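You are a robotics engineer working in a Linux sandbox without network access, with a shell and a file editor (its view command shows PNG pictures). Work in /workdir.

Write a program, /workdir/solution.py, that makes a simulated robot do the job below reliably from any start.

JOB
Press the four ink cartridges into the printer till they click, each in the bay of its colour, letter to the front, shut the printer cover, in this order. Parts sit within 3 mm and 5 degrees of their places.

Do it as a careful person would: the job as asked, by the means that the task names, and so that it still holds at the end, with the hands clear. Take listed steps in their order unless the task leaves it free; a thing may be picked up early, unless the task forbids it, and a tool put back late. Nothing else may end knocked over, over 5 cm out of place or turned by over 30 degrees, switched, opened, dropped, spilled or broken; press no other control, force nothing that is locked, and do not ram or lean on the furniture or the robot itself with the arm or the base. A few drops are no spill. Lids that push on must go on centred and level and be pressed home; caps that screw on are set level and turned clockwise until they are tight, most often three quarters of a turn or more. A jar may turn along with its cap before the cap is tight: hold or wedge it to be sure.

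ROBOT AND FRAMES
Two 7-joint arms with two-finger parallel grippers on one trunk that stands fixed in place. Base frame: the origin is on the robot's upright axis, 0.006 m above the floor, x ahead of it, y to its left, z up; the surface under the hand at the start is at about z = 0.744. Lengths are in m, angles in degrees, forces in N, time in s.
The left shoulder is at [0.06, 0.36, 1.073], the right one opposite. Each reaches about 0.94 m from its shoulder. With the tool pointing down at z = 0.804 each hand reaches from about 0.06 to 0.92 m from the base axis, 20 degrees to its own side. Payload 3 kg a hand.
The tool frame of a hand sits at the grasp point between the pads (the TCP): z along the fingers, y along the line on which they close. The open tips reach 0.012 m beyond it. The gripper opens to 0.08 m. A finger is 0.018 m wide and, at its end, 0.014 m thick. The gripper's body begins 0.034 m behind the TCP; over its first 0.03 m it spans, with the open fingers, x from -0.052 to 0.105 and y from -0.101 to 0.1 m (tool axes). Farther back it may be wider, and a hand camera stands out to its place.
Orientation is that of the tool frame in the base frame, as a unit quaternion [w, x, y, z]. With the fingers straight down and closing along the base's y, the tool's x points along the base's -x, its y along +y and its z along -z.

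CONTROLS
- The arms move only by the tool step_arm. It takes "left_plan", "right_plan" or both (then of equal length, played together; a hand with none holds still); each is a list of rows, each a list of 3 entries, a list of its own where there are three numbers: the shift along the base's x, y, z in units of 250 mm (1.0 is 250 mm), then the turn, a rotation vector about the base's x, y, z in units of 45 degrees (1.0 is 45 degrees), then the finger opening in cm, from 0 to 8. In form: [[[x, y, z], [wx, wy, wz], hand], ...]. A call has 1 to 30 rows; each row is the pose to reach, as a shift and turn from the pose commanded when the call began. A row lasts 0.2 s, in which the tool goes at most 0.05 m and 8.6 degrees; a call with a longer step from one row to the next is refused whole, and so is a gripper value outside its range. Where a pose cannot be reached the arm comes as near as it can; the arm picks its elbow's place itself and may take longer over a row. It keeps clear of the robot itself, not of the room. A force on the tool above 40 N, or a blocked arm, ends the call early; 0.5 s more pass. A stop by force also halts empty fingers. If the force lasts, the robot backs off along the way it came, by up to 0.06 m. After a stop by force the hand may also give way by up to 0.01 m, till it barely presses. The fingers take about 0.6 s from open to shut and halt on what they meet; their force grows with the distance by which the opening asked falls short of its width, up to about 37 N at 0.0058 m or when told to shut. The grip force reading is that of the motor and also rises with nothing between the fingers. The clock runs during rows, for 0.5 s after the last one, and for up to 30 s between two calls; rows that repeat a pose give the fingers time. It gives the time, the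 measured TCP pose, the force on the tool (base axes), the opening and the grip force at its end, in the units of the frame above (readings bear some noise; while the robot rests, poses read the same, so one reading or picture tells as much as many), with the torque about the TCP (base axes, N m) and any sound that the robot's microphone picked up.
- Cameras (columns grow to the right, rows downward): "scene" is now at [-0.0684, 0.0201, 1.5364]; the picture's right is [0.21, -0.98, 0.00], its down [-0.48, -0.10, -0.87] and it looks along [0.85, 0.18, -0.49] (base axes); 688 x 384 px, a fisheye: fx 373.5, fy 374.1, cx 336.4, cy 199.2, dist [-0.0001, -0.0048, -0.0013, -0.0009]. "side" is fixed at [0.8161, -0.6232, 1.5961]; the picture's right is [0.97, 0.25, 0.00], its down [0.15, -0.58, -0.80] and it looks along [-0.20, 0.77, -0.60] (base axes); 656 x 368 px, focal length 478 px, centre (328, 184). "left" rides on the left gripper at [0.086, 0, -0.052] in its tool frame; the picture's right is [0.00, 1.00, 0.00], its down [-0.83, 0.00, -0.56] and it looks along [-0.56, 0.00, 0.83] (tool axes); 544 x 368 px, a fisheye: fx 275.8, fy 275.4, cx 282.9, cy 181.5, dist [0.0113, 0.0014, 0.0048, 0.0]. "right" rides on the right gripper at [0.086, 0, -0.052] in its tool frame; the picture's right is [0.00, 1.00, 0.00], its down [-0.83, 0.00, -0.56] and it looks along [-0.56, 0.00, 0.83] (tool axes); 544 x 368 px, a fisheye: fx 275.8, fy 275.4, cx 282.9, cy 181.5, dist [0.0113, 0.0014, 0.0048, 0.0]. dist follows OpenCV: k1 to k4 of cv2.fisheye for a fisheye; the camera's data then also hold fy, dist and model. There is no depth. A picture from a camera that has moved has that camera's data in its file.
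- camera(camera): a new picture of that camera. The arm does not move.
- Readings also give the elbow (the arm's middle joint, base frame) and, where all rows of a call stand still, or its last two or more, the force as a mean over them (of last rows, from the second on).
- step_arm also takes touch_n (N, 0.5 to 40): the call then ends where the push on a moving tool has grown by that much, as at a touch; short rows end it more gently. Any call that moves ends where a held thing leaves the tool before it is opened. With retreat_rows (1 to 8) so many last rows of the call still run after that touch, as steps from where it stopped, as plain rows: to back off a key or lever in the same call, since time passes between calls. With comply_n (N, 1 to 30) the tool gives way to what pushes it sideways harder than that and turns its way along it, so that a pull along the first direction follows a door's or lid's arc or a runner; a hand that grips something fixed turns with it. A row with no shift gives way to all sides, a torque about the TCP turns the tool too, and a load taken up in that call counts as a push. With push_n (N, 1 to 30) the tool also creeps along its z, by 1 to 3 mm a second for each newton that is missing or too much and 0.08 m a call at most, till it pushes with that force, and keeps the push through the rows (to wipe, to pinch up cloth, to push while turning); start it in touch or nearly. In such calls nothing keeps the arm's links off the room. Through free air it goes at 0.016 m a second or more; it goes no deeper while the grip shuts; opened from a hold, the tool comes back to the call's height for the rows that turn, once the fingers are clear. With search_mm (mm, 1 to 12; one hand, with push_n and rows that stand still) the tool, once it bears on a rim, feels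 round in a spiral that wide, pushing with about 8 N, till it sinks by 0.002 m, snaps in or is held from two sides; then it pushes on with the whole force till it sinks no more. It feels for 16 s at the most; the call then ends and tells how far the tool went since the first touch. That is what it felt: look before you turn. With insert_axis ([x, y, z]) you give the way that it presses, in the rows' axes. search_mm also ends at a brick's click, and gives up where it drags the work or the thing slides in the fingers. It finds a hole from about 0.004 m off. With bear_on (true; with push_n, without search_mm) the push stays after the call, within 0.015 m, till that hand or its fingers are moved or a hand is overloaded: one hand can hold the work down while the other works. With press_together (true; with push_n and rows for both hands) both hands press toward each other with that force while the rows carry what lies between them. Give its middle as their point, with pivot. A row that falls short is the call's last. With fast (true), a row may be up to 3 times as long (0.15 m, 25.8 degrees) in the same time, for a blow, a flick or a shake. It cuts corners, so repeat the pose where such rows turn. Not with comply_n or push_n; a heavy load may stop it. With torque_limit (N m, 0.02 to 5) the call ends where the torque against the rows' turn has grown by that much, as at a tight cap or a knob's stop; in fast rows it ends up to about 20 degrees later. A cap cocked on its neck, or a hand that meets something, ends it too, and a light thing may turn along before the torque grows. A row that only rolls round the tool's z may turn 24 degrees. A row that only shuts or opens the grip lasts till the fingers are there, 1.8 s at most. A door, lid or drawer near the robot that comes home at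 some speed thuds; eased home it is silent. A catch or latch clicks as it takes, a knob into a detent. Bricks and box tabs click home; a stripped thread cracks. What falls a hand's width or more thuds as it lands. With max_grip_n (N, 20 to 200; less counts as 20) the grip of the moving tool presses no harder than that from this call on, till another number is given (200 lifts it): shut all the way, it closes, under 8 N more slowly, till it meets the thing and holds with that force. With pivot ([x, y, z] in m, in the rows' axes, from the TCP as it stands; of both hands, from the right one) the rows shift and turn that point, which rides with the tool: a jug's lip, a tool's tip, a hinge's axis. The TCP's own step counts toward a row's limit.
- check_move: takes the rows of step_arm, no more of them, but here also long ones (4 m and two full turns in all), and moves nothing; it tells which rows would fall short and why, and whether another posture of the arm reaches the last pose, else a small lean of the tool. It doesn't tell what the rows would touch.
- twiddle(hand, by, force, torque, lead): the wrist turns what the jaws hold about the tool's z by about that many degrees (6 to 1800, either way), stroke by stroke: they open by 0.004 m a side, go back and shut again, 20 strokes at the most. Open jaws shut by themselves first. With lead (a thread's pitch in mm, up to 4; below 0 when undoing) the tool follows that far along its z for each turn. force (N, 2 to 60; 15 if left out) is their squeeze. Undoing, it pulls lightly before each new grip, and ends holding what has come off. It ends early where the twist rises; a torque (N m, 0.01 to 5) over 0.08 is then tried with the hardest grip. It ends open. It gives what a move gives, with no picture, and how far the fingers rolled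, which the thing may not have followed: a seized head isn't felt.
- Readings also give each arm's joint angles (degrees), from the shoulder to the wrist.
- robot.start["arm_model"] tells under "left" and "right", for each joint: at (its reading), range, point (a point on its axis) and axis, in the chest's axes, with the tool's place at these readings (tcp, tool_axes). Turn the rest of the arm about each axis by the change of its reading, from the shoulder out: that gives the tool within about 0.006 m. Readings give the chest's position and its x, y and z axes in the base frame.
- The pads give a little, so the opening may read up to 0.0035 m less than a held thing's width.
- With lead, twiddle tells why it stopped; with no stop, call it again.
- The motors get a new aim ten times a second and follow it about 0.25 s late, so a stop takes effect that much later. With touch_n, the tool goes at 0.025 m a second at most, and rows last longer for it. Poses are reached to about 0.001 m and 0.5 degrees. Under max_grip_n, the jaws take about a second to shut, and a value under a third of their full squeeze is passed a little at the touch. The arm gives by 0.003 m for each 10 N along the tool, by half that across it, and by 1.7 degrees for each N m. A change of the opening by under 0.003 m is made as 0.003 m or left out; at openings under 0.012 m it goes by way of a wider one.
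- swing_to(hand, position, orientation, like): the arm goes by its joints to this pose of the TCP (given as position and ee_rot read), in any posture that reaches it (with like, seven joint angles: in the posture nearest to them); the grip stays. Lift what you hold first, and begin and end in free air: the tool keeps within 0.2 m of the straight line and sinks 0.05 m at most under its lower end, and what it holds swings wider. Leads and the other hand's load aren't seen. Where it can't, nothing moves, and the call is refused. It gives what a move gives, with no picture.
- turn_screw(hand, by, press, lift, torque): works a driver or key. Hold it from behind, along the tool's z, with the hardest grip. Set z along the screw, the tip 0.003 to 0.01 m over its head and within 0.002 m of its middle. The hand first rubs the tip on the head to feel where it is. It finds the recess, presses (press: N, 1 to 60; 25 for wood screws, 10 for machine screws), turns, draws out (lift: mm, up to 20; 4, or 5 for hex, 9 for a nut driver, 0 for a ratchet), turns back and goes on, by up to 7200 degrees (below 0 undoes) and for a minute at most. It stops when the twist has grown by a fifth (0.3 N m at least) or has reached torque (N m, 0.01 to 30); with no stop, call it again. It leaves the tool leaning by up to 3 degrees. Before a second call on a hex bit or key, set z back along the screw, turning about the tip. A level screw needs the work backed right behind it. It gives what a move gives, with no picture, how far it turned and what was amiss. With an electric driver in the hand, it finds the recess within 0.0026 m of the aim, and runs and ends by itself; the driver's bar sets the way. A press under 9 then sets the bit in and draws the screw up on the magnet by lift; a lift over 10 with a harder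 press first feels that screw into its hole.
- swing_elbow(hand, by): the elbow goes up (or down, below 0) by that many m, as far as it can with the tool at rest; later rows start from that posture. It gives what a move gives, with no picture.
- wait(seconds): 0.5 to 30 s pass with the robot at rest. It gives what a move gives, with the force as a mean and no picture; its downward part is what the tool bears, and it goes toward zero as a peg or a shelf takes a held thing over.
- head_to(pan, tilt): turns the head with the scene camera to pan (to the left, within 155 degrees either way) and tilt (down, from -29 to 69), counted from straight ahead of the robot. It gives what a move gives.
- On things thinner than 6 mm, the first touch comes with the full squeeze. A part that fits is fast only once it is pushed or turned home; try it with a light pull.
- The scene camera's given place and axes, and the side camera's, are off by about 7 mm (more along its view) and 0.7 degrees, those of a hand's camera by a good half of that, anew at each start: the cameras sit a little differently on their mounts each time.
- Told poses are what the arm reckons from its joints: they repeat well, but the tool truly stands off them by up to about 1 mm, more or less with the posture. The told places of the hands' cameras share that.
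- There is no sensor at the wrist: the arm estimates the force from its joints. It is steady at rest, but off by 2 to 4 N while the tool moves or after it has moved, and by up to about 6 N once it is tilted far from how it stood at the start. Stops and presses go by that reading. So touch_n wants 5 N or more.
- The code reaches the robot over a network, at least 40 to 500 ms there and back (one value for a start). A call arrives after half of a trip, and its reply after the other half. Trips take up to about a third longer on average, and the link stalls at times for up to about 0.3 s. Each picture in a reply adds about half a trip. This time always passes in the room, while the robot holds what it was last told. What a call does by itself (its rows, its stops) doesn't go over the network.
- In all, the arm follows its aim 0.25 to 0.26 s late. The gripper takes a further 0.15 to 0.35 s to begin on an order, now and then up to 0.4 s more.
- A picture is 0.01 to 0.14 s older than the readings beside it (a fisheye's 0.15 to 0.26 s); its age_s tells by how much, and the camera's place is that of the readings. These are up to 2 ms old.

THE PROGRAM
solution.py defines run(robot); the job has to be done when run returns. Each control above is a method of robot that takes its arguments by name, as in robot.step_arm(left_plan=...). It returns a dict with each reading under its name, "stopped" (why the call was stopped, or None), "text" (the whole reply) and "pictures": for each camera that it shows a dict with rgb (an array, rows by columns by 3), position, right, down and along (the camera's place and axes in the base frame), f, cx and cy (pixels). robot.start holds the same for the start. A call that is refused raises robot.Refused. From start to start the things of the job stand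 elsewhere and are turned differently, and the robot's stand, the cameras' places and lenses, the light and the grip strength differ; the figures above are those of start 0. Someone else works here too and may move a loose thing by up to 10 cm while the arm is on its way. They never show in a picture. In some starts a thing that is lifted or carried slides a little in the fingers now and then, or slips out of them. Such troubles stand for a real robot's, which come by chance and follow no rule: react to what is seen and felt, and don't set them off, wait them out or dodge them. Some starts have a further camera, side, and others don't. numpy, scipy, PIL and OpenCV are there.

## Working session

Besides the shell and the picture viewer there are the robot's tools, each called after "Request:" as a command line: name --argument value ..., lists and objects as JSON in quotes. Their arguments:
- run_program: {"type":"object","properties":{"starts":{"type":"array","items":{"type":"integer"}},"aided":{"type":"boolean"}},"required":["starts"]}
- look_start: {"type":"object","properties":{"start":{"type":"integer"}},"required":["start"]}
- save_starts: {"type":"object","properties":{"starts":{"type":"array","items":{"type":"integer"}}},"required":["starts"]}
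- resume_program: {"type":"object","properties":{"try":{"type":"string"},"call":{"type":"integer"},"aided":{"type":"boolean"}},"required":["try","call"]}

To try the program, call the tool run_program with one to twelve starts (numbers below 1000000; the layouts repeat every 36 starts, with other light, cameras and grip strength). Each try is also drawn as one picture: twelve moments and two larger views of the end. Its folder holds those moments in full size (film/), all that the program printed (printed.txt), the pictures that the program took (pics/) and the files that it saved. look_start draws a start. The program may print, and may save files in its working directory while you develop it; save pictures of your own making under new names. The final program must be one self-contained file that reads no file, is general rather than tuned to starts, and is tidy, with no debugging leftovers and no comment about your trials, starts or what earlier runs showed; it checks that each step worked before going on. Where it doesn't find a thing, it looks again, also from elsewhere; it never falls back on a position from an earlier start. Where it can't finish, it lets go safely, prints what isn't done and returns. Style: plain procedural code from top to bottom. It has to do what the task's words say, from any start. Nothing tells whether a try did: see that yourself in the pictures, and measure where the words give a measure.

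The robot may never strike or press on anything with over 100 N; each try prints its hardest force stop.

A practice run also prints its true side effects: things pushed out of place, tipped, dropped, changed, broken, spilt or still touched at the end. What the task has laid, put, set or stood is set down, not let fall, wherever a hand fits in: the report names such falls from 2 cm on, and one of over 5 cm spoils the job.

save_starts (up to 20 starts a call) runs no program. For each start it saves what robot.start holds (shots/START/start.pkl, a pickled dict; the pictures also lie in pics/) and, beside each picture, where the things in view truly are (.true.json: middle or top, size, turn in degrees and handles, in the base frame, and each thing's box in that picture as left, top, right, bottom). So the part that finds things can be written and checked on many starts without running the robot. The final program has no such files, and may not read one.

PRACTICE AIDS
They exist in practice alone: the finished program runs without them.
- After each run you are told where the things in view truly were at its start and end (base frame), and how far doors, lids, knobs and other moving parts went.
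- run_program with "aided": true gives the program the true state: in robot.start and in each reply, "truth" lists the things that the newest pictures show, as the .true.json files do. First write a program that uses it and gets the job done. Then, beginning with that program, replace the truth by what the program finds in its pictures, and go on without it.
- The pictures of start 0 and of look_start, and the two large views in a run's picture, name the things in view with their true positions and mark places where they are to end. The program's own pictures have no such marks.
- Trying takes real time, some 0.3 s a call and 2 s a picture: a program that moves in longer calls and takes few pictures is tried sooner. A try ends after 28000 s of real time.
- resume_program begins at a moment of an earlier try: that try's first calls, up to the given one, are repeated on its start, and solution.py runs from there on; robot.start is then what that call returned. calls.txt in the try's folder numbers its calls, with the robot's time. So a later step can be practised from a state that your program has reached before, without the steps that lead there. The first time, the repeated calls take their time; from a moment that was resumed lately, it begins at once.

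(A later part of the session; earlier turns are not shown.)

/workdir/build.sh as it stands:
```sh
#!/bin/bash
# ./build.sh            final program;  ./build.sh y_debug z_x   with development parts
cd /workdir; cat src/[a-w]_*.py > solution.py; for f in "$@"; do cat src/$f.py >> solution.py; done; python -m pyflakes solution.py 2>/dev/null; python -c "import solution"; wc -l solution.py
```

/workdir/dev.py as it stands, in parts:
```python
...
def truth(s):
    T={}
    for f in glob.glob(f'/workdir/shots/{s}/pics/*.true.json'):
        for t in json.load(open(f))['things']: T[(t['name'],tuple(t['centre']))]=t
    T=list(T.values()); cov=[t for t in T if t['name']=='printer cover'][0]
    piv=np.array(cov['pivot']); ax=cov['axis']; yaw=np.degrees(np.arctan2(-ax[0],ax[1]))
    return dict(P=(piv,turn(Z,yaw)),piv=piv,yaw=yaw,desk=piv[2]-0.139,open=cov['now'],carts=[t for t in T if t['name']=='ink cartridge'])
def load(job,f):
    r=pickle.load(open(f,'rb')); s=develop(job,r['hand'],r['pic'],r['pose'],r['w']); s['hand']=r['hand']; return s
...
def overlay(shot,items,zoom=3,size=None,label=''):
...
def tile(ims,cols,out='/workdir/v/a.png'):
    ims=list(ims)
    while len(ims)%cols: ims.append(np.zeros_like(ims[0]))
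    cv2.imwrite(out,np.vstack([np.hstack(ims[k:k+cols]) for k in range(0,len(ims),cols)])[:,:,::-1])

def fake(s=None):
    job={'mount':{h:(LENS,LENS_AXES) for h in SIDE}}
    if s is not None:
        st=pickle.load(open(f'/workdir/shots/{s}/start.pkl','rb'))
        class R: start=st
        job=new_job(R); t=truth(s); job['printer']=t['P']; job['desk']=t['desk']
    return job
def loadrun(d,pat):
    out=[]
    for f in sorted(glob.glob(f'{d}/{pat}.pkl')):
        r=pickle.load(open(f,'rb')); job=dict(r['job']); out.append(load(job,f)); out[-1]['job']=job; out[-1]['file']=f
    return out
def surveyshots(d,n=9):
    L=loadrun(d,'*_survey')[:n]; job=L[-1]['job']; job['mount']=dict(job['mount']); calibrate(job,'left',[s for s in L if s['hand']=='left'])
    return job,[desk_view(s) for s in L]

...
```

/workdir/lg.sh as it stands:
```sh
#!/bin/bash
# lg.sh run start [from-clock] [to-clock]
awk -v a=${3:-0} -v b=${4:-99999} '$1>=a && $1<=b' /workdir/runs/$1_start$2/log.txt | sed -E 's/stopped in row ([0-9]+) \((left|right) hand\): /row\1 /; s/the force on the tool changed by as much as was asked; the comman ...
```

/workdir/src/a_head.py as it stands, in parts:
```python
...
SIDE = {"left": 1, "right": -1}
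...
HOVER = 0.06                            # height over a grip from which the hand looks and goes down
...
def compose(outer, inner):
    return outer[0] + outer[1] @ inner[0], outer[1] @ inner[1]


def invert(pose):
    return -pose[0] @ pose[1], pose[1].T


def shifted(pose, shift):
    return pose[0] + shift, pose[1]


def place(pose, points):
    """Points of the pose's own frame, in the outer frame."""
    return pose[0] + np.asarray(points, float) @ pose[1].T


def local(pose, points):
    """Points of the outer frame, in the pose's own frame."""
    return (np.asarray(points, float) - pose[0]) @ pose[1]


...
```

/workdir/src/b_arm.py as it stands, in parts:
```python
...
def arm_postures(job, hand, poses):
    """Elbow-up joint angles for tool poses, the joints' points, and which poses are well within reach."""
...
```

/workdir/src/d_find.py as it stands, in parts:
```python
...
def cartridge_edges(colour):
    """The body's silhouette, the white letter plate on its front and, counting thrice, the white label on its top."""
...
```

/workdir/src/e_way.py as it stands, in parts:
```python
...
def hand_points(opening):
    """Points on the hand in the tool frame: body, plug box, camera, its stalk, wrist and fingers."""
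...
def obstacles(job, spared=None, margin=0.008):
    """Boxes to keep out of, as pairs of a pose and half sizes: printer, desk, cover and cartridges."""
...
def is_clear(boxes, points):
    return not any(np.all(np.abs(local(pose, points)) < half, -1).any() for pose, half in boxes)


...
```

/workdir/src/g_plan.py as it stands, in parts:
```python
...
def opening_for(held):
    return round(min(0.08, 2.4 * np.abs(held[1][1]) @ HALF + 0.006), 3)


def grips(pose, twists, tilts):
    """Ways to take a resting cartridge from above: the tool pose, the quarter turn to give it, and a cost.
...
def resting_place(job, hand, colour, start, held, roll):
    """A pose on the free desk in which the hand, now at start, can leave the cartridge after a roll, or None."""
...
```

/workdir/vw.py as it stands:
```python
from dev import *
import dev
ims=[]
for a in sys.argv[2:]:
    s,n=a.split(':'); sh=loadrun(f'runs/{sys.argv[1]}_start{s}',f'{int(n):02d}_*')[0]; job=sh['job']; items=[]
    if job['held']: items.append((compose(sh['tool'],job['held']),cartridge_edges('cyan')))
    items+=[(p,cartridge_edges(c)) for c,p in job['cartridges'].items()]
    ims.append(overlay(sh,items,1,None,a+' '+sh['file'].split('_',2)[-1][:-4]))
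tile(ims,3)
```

```bash
cd /workdir && cat dev.py sim1.py
```

```text
import pickle,glob,os,sys,time,json,re
for _f in sorted(glob.glob('/workdir/src/[a-w]_*.py')): exec(compile(open(_f).read(),_f,'exec'))
np.set_printoptions(precision=2,suppress=True,linewidth=200)
def truth(s):
    T={}
    for f in glob.glob(f'/workdir/shots/{s}/pics/*.true.json'):
        for t in json.load(open(f))['things']: T[(t['name'],tuple(t['centre']))]=t
    T=list(T.values()); cov=[t for t in T if t['name']=='printer cover'][0]
    piv=np.array(cov['pivot']); ax=cov['axis']; yaw=np.degrees(np.arctan2(-ax[0],ax[1]))
    return dict(P=(piv,turn(Z,yaw)),piv=piv,yaw=yaw,desk=piv[2]-0.139,open=cov['now'],carts=[t for t in T if t['name']=='ink cartridge'])
def load(job,f):
    r=pickle.load(open(f,'rb')); s=develop(job,r['hand'],r['pic'],r['pose'],r['w']); s['hand']=r['hand']; return s
def u8(rgb,g=0.7,k=200): return np.clip(k*np.clip(rgb,0,9)**g,0,255).astype(np.uint8).copy()
def ortho(shot,pose,ur,vr,res,u=X,v=Y):
    a=np.arange(ur[0],ur[1]+1e-9,res); b=np.arange(vr[0],vr[1]+1e-9,res)
    return sample(shot['rgb'],project(shot,place(pose,a[None,:,None]*u+b[:,None,None]*v)))
def ticks(img,ur,vr,res,step=10,col=(255,255,0)):
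    for a in range(int(np.ceil(ur[0]*1000/step))*step,int(ur[1]*1000)+1,step):
        x=int(round((a/1000-ur[0])/res)); cv2.line(img,(x,0),(x,8),col,1); cv2.putText(img,str(a),(x+2,20),0,0.4,col,1)
    for b in range(int(np.ceil(vr[0]*1000/step))*step,int(vr[1]*1000)+1,step):
        y=int(round((b/1000-vr[0])/res)); cv2.line(img,(0,y),(8,y),col,1); cv2.putText(img,str(b),(10,y+4),0,0.4,col,1)
    return img
def overlay(shot,items,zoom=3,size=None,label=''):
    im=cv2.resize(u8(shot['rgb']),None,fx=zoom,fy=zoom,interpolation=cv2.INTER_CUBIC); allp=[]
    for pose,edges in items:
        px=(project(shot,place(pose,visible(shot,pose,edges)[:,:3]))+0.5)*zoom-0.5; allp.append(px)
        for p in px: cv2.circle(im,(int(p[0]*16),int(p[1]*16)),16,(255,0,0),-1,cv2.LINE_AA,4)
    if size:
        allp=np.vstack(allp); c=(allp.min(0)+allp.max(0))/2 if len(allp) else np.array([272,184])*zoom
        im=cv2.getRectSubPix(im,size,(float(round(c[0])),float(round(c[1]))))
    cv2.putText(im,label,(3,16),0,0.5,(0,255,0),1); return im
def tile(ims,cols,out='/workdir/v/a.png'):
    ims=list(ims)
    while len(ims)%cols: ims.append(np.zeros_like(ims[0]))
    cv2.imwrite(out,np.vstack([np.hstack(ims[k:k+cols]) for k in range(0,len(ims),cols)])[:,:,::-1])

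def fake(s=None):
    job={'mount':{h:(LENS,LENS_AXES) for h in SIDE}}
    if s is not None:
        st=pickle.load(open(f'/workdir/shots/{s}/start.pkl','rb'))
        class R: start=st
        job=new_job(R); t=truth(s); job['printer']=t['P']; job['desk']=t['desk']
    return job
def loadrun(d,pat):
    out=[]
    for f in sorted(glob.glob(f'{d}/{pat}.pkl')):
        r=pickle.load(open(f,'rb')); job=dict(r['job']); out.append(load(job,f)); out[-1]['job']=job; out[-1]['file']=f
    return out
def surveyshots(d,n=9):
    L=loadrun(d,'*_survey')[:n]; job=L[-1]['job']; job['mount']=dict(job['mount']); calibrate(job,'left',[s for s in L if s['hand']=='left'])
    return job,[desk_view(s) for s in L]

def LOG(*a): pass
def why_route(job,hand,start,goal,points,boxes):
    for height in job["printer"][0][2] + np.array([0.0, 0.04, 0.08, 0.14, 0.22]):
        ends = [shifted(pose, max(0, height - place(pose, points)[:, 2].min()) * Z) for pose in (start, goal)]
        rows=[start]
        for pose in [ends[0], *swinging(job, hand, *ends), goal]: rows += straight(rows[-1], pose, 0.18)
        ang,j,reach=arm_postures(job,hand,rows[1:]); good,_=can_take(job,hand,rows[1:],points,boxes)
        print('   ',''.join('.' if g else ('c' if r else 'r') for g,r in zip(good,reach)), np.abs(np.diff(ang,axis=0)).max(0).round(), ang[np.argmin(good[3:])+3].round())
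from dev import *
import dev
F={**pickle.load(open('v/founda.pkl','rb')),**pickle.load(open('v/foundb.pkl','rb'))}
COL=['cyan','magenta','black','yellow']
def truecarts(s):
    t=truth(s); tray=[c for c in t['carts'] if c['centre'][2]-t['desk']>0.031]
    tray.sort(key=lambda c:local(t['P'],c['centre'])[1])
    return {COL[k]:nudged((np.array(c['centre']),turn(Z,c['yaw']+90)),np.r_[-.002,0,0,0,0,0]) for k,c in enumerate(tray)}
for s in map(int,sys.argv[1:]):
    t0=time.time()
    if (s,'black') in F:
        j2,shots=surveyshots(f'runs/008_start{s}'); job=fake(s); job['shots']=shots; job['cartridges']={c:F[s,c] for c in INK}; dev.cluttered=cluttered
    else:
        job=fake(s); job['cartridges']=truecarts(s); dev.cluttered=lambda sh,p:np.zeros(len(p),bool)
    job['failed grips']=[]; line=[]
    def follow(job,hand,rows,**o): job['aim'][hand]=rows[-1]
    dev.follow=follow; dev.grip_width=lambda j,h:0; park(job,'left'); park(job,'right')
    order=sorted(job['cartridges'],key=lambda c:(moves_left(job['cartridges'][c][1]),-local(job['printer'],job['cartridges'][c][0])[1]))
    for c in order:
        line.append('| '+c[0])
        try:
          for k in range(5):
            hand,tool,roll=choose_grip(job,c); pose=job['cartridges'][c]; held=compose(invert(tool),pose)
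            lean=np.degrees(np.arccos(np.clip(-tool[1][2,2],-1,1)))*np.sign(tool[1][2,0])
            cl=clutter_cost(job,tool,opening_for(held))
            line.append(f"{hand[0].upper()}{'xyz'[np.abs(held[1][1]).argmax()]}{lean:+.0f}"+('r' if roll else '')+('d' if held[0][2]<0.018 else '')+('t' if abs(tool[1][2,1])>.05 else '')+(f'({cl:.1f})' if cl>.05 else ''))
            job['opening'][hand]=0.08; travel(job,hand,shifted(tool,HOVER*Z))
            job['aim'][hand]=shifted(tool,HOVER*Z); job['held']=held; del job['cartridges'][c]; job['opening'][hand]=opening_for(held)
            if fits_bay(hand,held):
                travel(job,hand,compose(bay_pose(job,c,-0.055),invert(held))); job['held']=None; break
            new=resting_place(job,hand,c,job['aim'][hand],held,roll)
            travel(job,hand,shifted(compose(new,invert(held)),0.02*Z)); job['held']=None; job['cartridges'][c]=new; job['aim'][hand]=shifted(job['aim'][hand],0.035*Z)
        except Trouble as e: line.append(f'!!{e}'); job['held']=None; job['cartridges'].pop(c,None)
    print(s,*line,round(time.time()-t0),flush=True)
```

```bash
cd /workdir && ./build.sh y_debug && cat > t16.py <<'E'
from dev import *
import dev
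F={**pickle.load(open('v/founda.pkl','rb')),**pickle.load(open('v/foundb.pkl','rb'))}
s=13
j2,shots=surveyshots(f'runs/008_start{s}'); job=fake(s); job['shots']=shots; job['cartridges']={'black':F[s,'black']}
pose=F[s,'black']; print(local(job['printer'],pose[0])*1000, pose[0], (job['printer'][1].T@pose[1]))
c=grips(pose,[0],[0]); tools=[x[0] for x in c]
for hand in SIDE:
    a,_,r=arm_postures(job,hand,tools); r2=arm_postures(job,hand,[shifted(t,HOVER*Z) for t in tools])[2]
    for (t,roll,cost),ok,ok2 in zip(c,r,r2):
        held=compose(invert(t),pose); pts=place(t,hand_points(opening_for(held)))
        cl=[is_clear([b],pts) for b in obstacles(job,'black',0)]
        if ok and all(cl): print(hand,roll,t[1][2].round(2),np.abs(held[1][1]).argmax(),ok2,is_clear(obstacles(job,'black'),pts+HOVER*Z), resting_place(job,hand,'black',shifted(t,HOVER*Z),held,roll) is not None)
E
python t16.py
```

```text
1117 solution.py
[-192.58  403.73 -132.67] [0.67 0.19 0.76] [[-0.1 -0.  -1. ]
 [ 1.   0.  -0.1]
 [ 0.  -1.   0. ]]
```

Request:
run_program --starts '[0,5,7,10]'

```text
start 0: the program ran to its end; ended at 841 s after 338 calls; force stops 0; side effects: none; picture: runs/013_start0/film.png
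truly, at the start (base frame, m): ink cartridge middle [0.61, 0.169, 0.777], turned 110.0 degrees; ink cartridge middle [0.635, 0.102, 0.777], turned 110.0 degrees; ink cartridge middle [0.625, 0.137, 0.777], turned -70.0 degrees; ink cartridge middle [0.6, 0.204, 0.777], turned -70.0 degrees; printer cover middle [0.853, -0.111, 0.956], turned to 112.1 degrees (shut 0.0, open 125.0)
truly, at the end (base frame, m): ink cartridge middle [0.543, -0.075, 0.772], turned -115.0 degrees; ink cartridge middle [0.447, -0.124, 0.772], turned -115.0 degrees; ink cartridge middle [0.515, -0.238, 0.772], turned -115.0 degrees; ink cartridge middle [0.489, 0.102, 0.772], turned -56.0 degrees; printer cover middle [0.853, -0.111, 0.956], turned to 112.1 degrees (shut 0.0, open 125.0); yellow plug middle [0.595, 0.403, 0.75], turned -176.0 degrees
truly, parts that move: printer cover turns from 0 (shut) to 125 (open) degrees: 112.1 at the start, 112.1 to 112.1 on the way, 112.1 at the end; end desk cable flap turns from 0 (shut) to 95 (open) degrees: -0 at the start, -0 to -0 on the way, -0 at the end
Not done: the black cartridge is not in its bay.
Not done: the cyan cartridge is not in its bay.
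Not done: the magenta cartridge is not in its bay.
Not done: the yellow cartridge is not in its bay.
Not done: the cover is not shut.

start 5: the program ran to its end; ended at 972 s after 353 calls; force stops 0; side effects: none; picture: runs/013_start5/film.png
truly, at the start (base frame, m): ink cartridge middle [0.589, -0.066, 0.791], turned 98.0 degrees; ink cartridge middle [0.599, -0.137, 0.791], turned 98.0 degrees; ink cartridge middle [0.597, -0.101, 0.791], turned -82.0 degrees; ink cartridge middle [0.575, 0.022, 0.766], turned 162.0 degrees; printer cover middle [0.775, -0.345, 0.973], turned to 106.1 degrees (shut 0.0, open 125.0)
truly, at the end (base frame, m): ink cartridge middle [0.229, -0.012, 0.054], turned 164.0 degrees; ink cartridge middle [0.415, 0.07, 0.766], turned 115.0 degrees; ink cartridge middle [0.356, -0.103, 0.766], turned -136.0 degrees; ink cartridge middle [0.44, -0.02, 0.766], turned -27.0 degrees; printer cover middle [0.775, -0.345, 0.973], turned to 106.1 degrees (shut 0.0, open 125.0)
truly, parts that move: printer cover turns from 0 (shut) to 125 (open) degrees: 106.1 at the start, 106.1 to 106.1 on the way, 106.1 at the end; end desk cable flap turns from 0 (shut) to 95 (open) degrees: 17.7 at the start, 17.7 to 17.7 on the way, 17.7 at the end
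Not done: the black cartridge is not in its bay.
Not done: the cyan cartridge is not in its bay.
Not done: the magenta cartridge is not in its bay.
Not done: the yellow cartridge is not in its bay.
Not done: the cover is not shut.

start 7: the program ran to its end; ended at 1237 s after 483 calls; force stops 0; side effects: none; picture: runs/013_start7/film.png
truly, at the start (base frame, m): ink cartridge middle [0.675, 0.064, 0.787], turned 82.0 degrees; ink cartridge middle [0.665, -0.008, 0.787], turned 82.0 degrees; ink cartridge middle [0.673, 0.028, 0.787], turned -98.0 degrees; ink cartridge middle [0.772, 0.018, 0.762], turned 17.0 degrees; printer cover middle [0.81, -0.262, 0.966], turned to 112.8 degrees (shut 0.0, open 125.0)
truly, at the end (base frame, m): ink cartridge middle [0.533, 0.053, 0.782], turned -53.0 degrees; ink cartridge middle [0.434, -0.053, 0.782], turned -113.0 degrees; ink cartridge middle [0.452, 0.046, 0.782], turned -53.0 degrees; ink cartridge middle [0.46, -0.139, 0.782], turned -115.0 degrees; printer cover middle [0.81, -0.262, 0.966], turned to 112.8 degrees (shut 0.0, open 125.0)
truly, parts that move: printer cover turns from 0 (shut) to 125 (open) degrees: 112.8 at the start, 112.8 to 112.8 on the way, 112.8 at the end; end desk cable flap turns from 0 (shut) to 95 (open) degrees: -0 at the start, -0 to -0 on the way, -0 at the end
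Not done: the black cartridge is not in its bay.
Not done: the cyan cartridge is not in its bay.
Not done: the magenta cartridge is not in its bay.
Not done: the yellow cartridge is not in its bay.
Not done: the cover is not shut.

start 10: the program ran to its end; ended at 1045 s after 447 calls; force stops 0; side effects: none; picture: runs/013_start10/film.png
truly, at the start (base frame, m): ink cartridge middle [0.801, 0.141, 0.78], turned 48.0 degrees; ink cartridge middle [0.753, 0.087, 0.78], turned 48.0 degrees; ink cartridge middle [0.779, 0.112, 0.78], turned -132.0 degrees; ink cartridge middle [0.827, 0.166, 0.78], turned -132.0 degrees; printer cover middle [0.835, -0.169, 0.955], turned to 120.0 degrees (shut 0.0, open 125.0)
truly, at the end (base frame, m): ink cartridge middle [0.454, -0.046, 0.775], turned -117.0 degrees; ink cartridge middle [0.48, 0.234, 0.775], turned -57.0 degrees; ink cartridge middle [0.419, -0.142, 0.775], turned -118.0 degrees; ink cartridge middle [0.454, 0.076, 0.775], turned -57.0 degrees; printer cover middle [0.835, -0.169, 0.955], turned to 120.0 degrees (shut 0.0, open 125.0)
truly, parts that move: printer cover turns from 0 (shut) to 125 (open) degrees: 120 at the start, 120 to 120 on the way, 120 at the end; end desk cable flap turns from 0 (shut) to 95 (open) degrees: -0 at the start, -0 to -0 on the way, -0 at the end
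Not done: the black cartridge is not in its bay.
Not done: the cyan cartridge is not in its bay.
Not done: the magenta cartridge is not in its bay.
Not done: the yellow cartridge is not in its bay.
Not done: the cover is not shut.
```

```bash
cd /workdir && ./lg.sh 013 0 0 260; echo; ./lg.sh 013 5 | grep -n -i "trouble\|!" | head -30
```

```text
29 #5 found yellow ([-202.0, 333.0, -107.0], 0.85) ([-202.0, 333.0, -107.0], 0.85)
29 #5 found magenta ([-183.0, 264.0, -107.0], 0.84) ([-183.0, 264.0, -107.0], 0.84)
29 #5 found cyan ([-172.0, 229.0, -107.0], 0.8) ([-172.0, 229.0, -107.0], 0.79)
29 #5 found black ([-192.0, 299.0, -107.0], 0.59) ([-192.0, 299.0, -107.0], 0.59)
29 #5 grip yellow right 0 True [-202.3 333. -106.8] up [-0. -0. 1.] closing [-0. 1. 0.] tool up [-0.1 -0. -1. ]
61 #6 hover yellow [1.1 0.8 0.1] [-0. 0. 0.9] 0.85
69 #6 shut 0.1 0.0151 36.6 [-1.6, 0.2, 0.4]
70 #6 ! row6 the held thing left the tool None
71 #6 TROUBLE the yellow cartridge slipped out of the fingers
90 #9 found yellow ([-201.0, 333.0, -107.0], 0.92) ([-201.0, 333.0, -107.0], 0.9)
90 #9 found magenta ([-182.0, 264.0, -107.0], 0.83) ([-182.0, 264.0, -107.0], 0.83)
90 #9 found cyan ([-172.0, 229.0, -107.0], 0.79) ([-172.0, 229.0, -107.0], 0.79)
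90 #9 found black ([-192.0, 298.0, -107.0], 0.58) ([-192.0, 298.0, -107.0], 0.57)
90 #9 grip yellow right 0 True [-200.7 333.3 -106.7] up [-0. -0. 1.] closing [-0. 1. 0.] tool up [-0.1 0. -1. ]
120 #10 hover yellow [0.7 1. 0. ] [-0. 0. 0.8] 0.89
128 #10 shut 0.2 0.0151 36.8 [1.4, -0.1, 1.6]
130 #10 TROUBLE no free way for the right hand
137 #11 held yellow [ 0.1 0. -0.5] [-0.2 -0.4 0.2] 0.97
142 #11 set 2.1 [-1.0, -2.7, 5.5]
161 #14 found yellow ([-360.0, 142.0, -108.0], 0.72) ([-360.0, 142.0, -108.0], 0.71)
161 #14 found magenta ([-182.0, 264.0, -107.0], 0.84) ([-182.0, 264.0, -107.0], 0.84)
161 #14 found cyan ([-172.0, 229.0, -107.0], 0.78) ([-172.0, 229.0, -107.0], 0.77)
161 #14 found black ([-192.0, 298.0, -107.0], 0.62) ([-192.0, 298.0, -107.0], 0.62)
161 #14 grip black right 0 True [-191.8 298.2 -107. ] up [0. 0. 1.] closing [-0. 1. -0.] tool up [ 0. 0. -1.]
193 #15 hover black [-0.1 1.1 0.5] [ 0. -0. 0.4] 0.62
201 #15 shut 0.4 0.0151 36.8 [-1.4, 0.0, 1.2]
202 #15 TROUBLE no free way for the right hand
215 #16 held black [-0.3 0. 2.3] [-0.1 0.4 -0.1] 0.83
220 #16 set 1.6 [0.3, 0.8, 4.0]
238 #19 found yellow ([-360.0, 142.0, -108.0], 0.76) ([-361.0, 141.0, -111.0], 0.59)
238 #19 found magenta ([-182.0, 264.0, -107.0], 0.9) ([-182.0, 264.0, -107.0], 0.89)
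238 #19 found cyan ([-172.0, 229.0, -107.0], 0.78) ([-172.0, 229.0, -107.0], 0.77)
238 #19 found black ([-377.0, 23.0, -108.0], 0.48) ([-377.0, 25.0, -112.0], 0.47)

8:80 #6 TROUBLE no free way for the right hand
18:158 #11 TROUBLE no free way for the right hand
19:160 #11 ! row6 the held thing left the tool thud
20:161 #11 ! None thud
21:161 #11 TROUBLE the black cartridge slipped out of the fingers
35:314 #25 ! row6 the held thing left the tool None
36:315 #25 TROUBLE the magenta cartridge slipped out of the fingers
45:442 #37 TROUBLE no free way for the right hand
46:446 #37 ! row6 the held thing left the tool thud
47:447 #37 TROUBLE the magenta cartridge slipped out of the fingers
56:578 #49 ! row17 the held thing left the tool thud
57:579 #49 TROUBLE the cyan cartridge slipped out of the fingers
66:714 #61 TROUBLE the yellow cartridge slipped out of the fingers
74:840 #73 TROUBLE the yellow cartridge is no longer where it was seen
83:964 #85 TROUBLE the cyan cartridge is no longer where it was seen
```

```bash
cd /workdir && ./lg.sh 013 5 | grep -v " found " | cut -c1-150 | head -60; for s in 0 7 10; do ./lg.sh 013 $s | grep -c " shut "; ./lg.sh 013 $s | grep "!" | cut -c1-100; done
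```

```text
31 #5 grip black right 0 True [-135.2 296.4 -107.3] up [0. 0. 1.] closing [-0. 1. -0.] tool up [ 0. 0. -1.]
71 #6 hover black [-0.4 0.3 0.6] [-0. -0. -0.5] 0.49
78 #6 shut -0.3 0.0155 28.9 [1.4, -1.4, 1.7]
80 #6 TROUBLE no free way for the right hand
92 #7 held black [0.4 0.1 2.7] [-0.1 -0.3 0.1] 0.82
97 #7 set 1.7 [-0.5, -0.6, 5.1]
116 #10 grip black right 0 True [-301. 280.9 -110.4] up [ 0. -0. 1.] closing [0. 1. 0.] tool up [ 0. 0. -1.]
149 #11 hover black [ 0.1 -0.9 -0.4] [-0. 0. -0.2] 0.92
156 #11 shut 0.2 0.0155 29.3 [1.5, -0.5, 0.9]
158 #11 TROUBLE no free way for the right hand
160 #11 ! row6 the held thing left the tool thud
161 #11 ! None thud
161 #11 TROUBLE the black cartridge slipped out of the fingers
237 #22 grip magenta left 0 False [-135.2 260.8 -106.3] up [-0. -0. 1.] closing [ 1. -0. 0.] tool up [ 0. 0. -1.]
271 #23 hover magenta [1.2 1.4 1.1] [-0. 0. -0.6] 0.68
279 #23 shut 0.4 0.0459 29.2 [0.9, -0.1, -0.3]
286 #24 held magenta [ 0.3 0.2 -1.1] [-0.1 -2.5 -0.1] 0.74
292 #24 set 3.3 [1.0, 0.6, 0.1]
295 #24 grip magenta right 0 True [-300. 380. -111.] up [0. 0. 1.] closing [ 0. 1. -0.] tool up [ 0. 0. -1.]
304 #25 hover magenta [-0.4 -0.7 -0.4] [ 0. 0. -0.2] 0.92
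312 #25 shut -0.2 0.0155 29.4 [0.5, -1.5, 1.9]
314 #25 ! row6 the held thing left the tool None
315 #25 TROUBLE the magenta cartridge slipped out of the fingers
394 #36 grip magenta right 0 True [-297.8 379.8 -108.6] up [-0. 0. 1.] closing [ 0. 1. -0.] tool up [ 0. 0. -1.]
433 #37 hover magenta [-0.2 -1. -1. ] [-0. 0. -0.2] 0.85
440 #37 shut -0.3 0.0155 28.9 [1.0, -1.0, 0.4]
442 #37 TROUBLE no free way for the right hand
446 #37 ! row6 the held thing left the tool thud
447 #37 TROUBLE the magenta cartridge slipped out of the fingers
530 #48 grip cyan left 0 False [-133.3 224.7 -106.8] up [0. 0. 1.] closing [-1. 0. 0.] tool up [-0.3 0. -1. ]
564 #49 hover cyan [0.8 1.4 1.6] [-0. -0. -0.1] 0.68
572 #49 shut 0.2 0.0462 28.9 [0.2, -1.6, -1.1]
578 #49 ! row17 the held thing left the tool thud
579 #49 TROUBLE the cyan cartridge slipped out of the fingers
658 #60 grip yellow right 0 False [-143.9 386.9 -130.1] up [-0. -1. -0.] closing [ 0. 0. -1.] tool up [ 0.2 -0. -1. ]
698 #61 hover yellow [ 0.9 -0.8 0.1] [-0. -0. -1.3] 0.79
705 #61 shut -0.3 0.0552 28.6 [-0.3, -1.2, 0.2]
714 #61 TROUBLE the yellow cartridge slipped out of the fingers
798 #72 grip yellow right 90.0 False [-282.9 357.5 -129.8] up [-0. 1. -0.] closing [-1. -0. 0.] tool up [-0.4 0. -0.9]
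840 #73 hover yellow [12.4 -9.7 0.4] [ 141.7 -111.1 -0. ] 0.3
840 #73 TROUBLE the yellow cartridge is no longer where it was seen
924 #84 grip cyan right 90.0 False [-130.9 622.7 -110.9] up [ 0. -0. -1.] closing [ 0. 1. -0.] tool up [-0.4 0. -0.9]
964 #85 hover cyan [ 17.5 -18.7 0. ] [-0. 0. 5.5] 0.11
964 #85 TROUBLE the cyan cartridge is no longer where it was seen
12
70 #6 ! row6 the held thing left the tool None
12
14
```

```bash
cd /workdir && ./lg.sh 013 5 160 | grep " found " | cut -c1-150 | head -40; python - <<'E'
from dev import *
t=truth(5)
for p in ([0.229, -0.012, 0.054],[0.415, 0.07, 0.766],[0.356, -0.103, 0.766],[0.44, -0.02, 0.766]): print(local(t['P'],p)*1000)
E
python vw.py 013 5:14 5:17 5:18 5:19 5:56 5:57
```

```text
178 #14 found yellow ([-144.0, 387.0, -130.0], 0.64) ([-142.0, 386.0, -130.0], 0.6)
178 #14 found magenta ([-135.0, 261.0, -106.0], 0.87) ([-135.0, 261.0, -106.0], 0.87)
178 #14 found cyan ([-133.0, 225.0, -107.0], 0.78) ([-133.0, 225.0, -107.0], 0.78)
178 #14 found black ([-5.0, 402.0, -117.0], 0.42) ([-149.0, 224.0, -107.0], 0.34)
237 #22 found black ([61.0, 396.0, -111.0], 0.35) ([5.0, 381.0, -111.0], 0.29)
333 #28 found yellow ([-144.0, 387.0, -130.0], 0.59) ([-137.0, 390.0, -131.0], 0.33)
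333 #28 found magenta ([-298.0, 380.0, -109.0], 0.91) ([-298.0, 380.0, -111.0], 0.67)
333 #28 found cyan ([-133.0, 224.0, -107.0], 0.76) ([-133.0, 224.0, -107.0], 0.75)
333 #28 found black ([-5.0, 402.0, -117.0], 0.4) ([-149.0, 224.0, -107.0], 0.32)
394 #36 found black ([-4.0, 397.0, -108.0], 0.33) ([61.0, 396.0, -111.0], 0.3)
465 #40 found yellow ([-144.0, 387.0, -130.0], 0.64) ([-137.0, 390.0, -131.0], 0.33)
465 #40 found magenta ([-375.0, 285.0, -131.0], 0.79) ([-375.0, 284.0, -131.0], 0.79)
465 #40 found cyan ([-133.0, 225.0, -107.0], 0.78) ([-133.0, 225.0, -107.0], 0.78)
465 #40 found black ([-5.0, 402.0, -117.0], 0.44) ([-149.0, 224.0, -107.0], 0.32)
530 #48 found black ([-18.0, 643.0, -111.0], 0.37) ([4.0, 381.0, -111.0], 0.31)
594 #52 found yellow ([-144.0, 387.0, -130.0], 0.55) ([-138.0, 390.0, -131.0], 0.3)
594 #52 found magenta ([-376.0, 285.0, -131.0], 0.78) ([-376.0, 284.0, -131.0], 0.76)
594 #52 found cyan ([-131.0, 622.0, -111.0], 0.6) ([-130.0, 643.0, -117.0], 0.55)
594 #52 found black ([-5.0, 402.0, -117.0], 0.4) ([-7.0, 397.0, -108.0], 0.27)
658 #60 found black ([-4.0, 396.0, -108.0], 0.32) ([4.0, 381.0, -111.0], 0.32)
738 #64 found yellow ([-283.0, 358.0, -130.0], 0.84) ([-273.0, 361.0, -108.0], 0.4)
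738 #64 found magenta ([-375.0, 285.0, -131.0], 0.77) ([-375.0, 285.0, -131.0], 0.74)
738 #64 found cyan ([-129.0, 636.0, -107.0], 0.83) ([-131.0, 633.0, -111.0], 0.7)
738 #64 found black ([-5.0, 402.0, -116.0], 0.44) ([-2.0, 446.0, -107.0], 0.32)
798 #72 found black ([-4.0, 396.0, -109.0], 0.34) ([4.0, 381.0, -111.0], 0.29)
860 #76 found yellow ([-272.0, 360.0, -108.0], 0.52) ([-273.0, 359.0, -111.0], 0.36)
860 #76 found magenta ([-375.0, 285.0, -130.0], 0.75) ([-376.0, 285.0, -131.0], 0.68)
860 #76 found cyan ([-131.0, 623.0, -111.0], 0.6) ([-124.0, 582.0, -108.0], 0.15)
860 #76 found black ([-5.0, 402.0, -116.0], 0.42) ([-7.0, 397.0, -108.0], 0.3)
924 #84 found yellow ([-293.0, 366.0, -130.0], 0.29) ([-277.0, 357.0, -132.0], 0.24)
924 #84 found black ([-4.0, 397.0, -108.0], 0.36) ([4.0, 381.0, -111.0], 0.3)
[-485.79  391.04 -844.  ]
[-291.87  452.   -132.  ]
[-369.61  286.57 -132.  ]
[-276.96  359.79 -132.  ]
```

View /workdir/v/a.png

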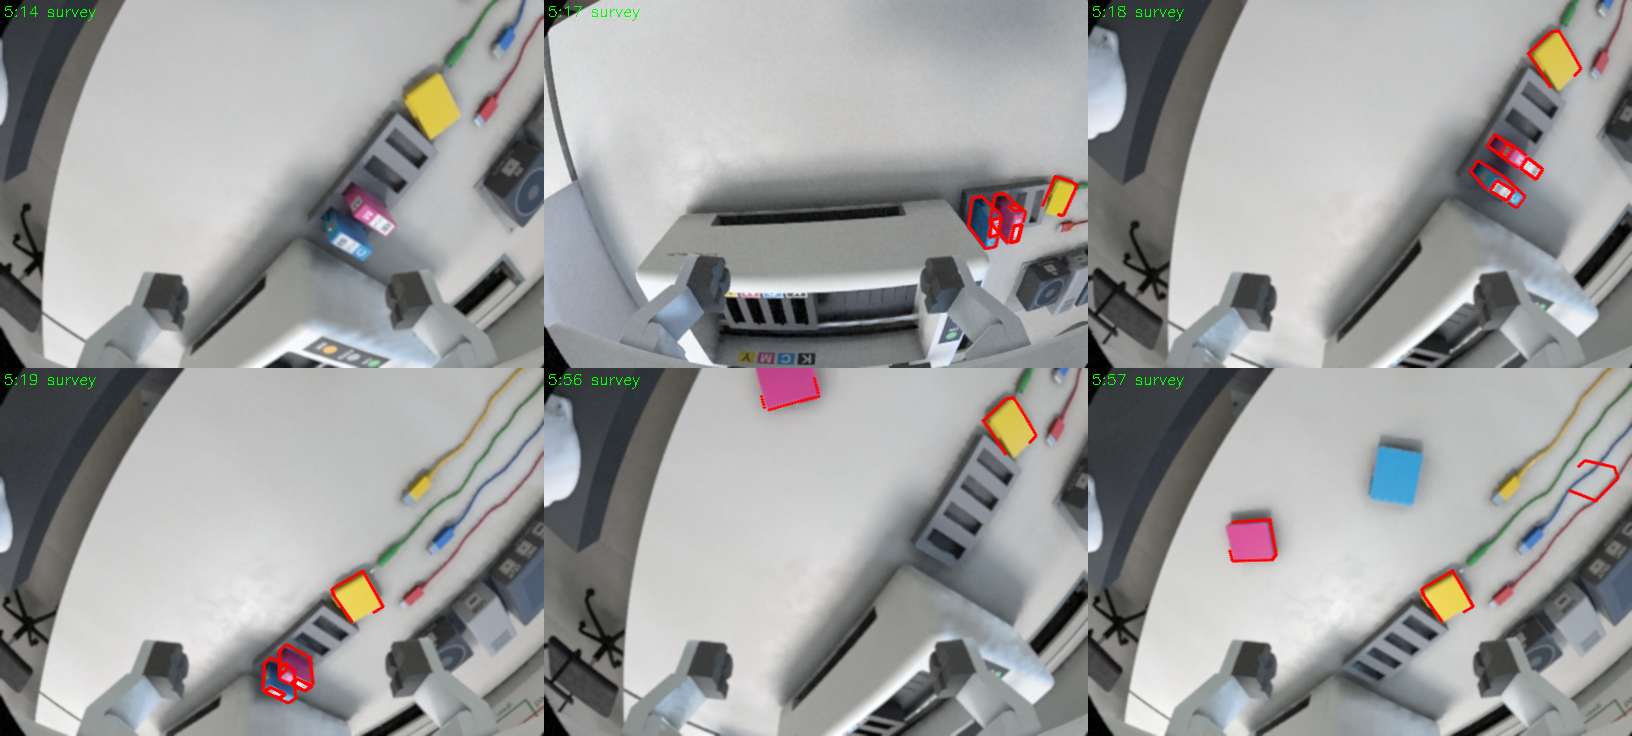

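```bash
cd /workdir && python - <<'E'
from dev import *
ims=[]
job=loadrun('runs/013_start5','65_*')[0]['job']
for n in (62,63,64):
    sh=loadrun('runs/013_start5',f'{n}_*')[0]; sh['camera']=compose(sh['tool'],job['mount'][sh['hand']])
    ims.append(overlay(sh,[(p,cartridge_edges(c)) for c,p in job['cartridges'].items()],1,None,str(n)))
for n in (73,85,61):
    sh=loadrun('runs/013_start5',f'{n}_*')[0]
    ims.append(overlay(sh,[(p,cartridge_edges(c)) for c,p in sh['job']['cartridges'].items()],1,None,str(n)))
tile(ims,3)
E
```

```text
(no output)
```

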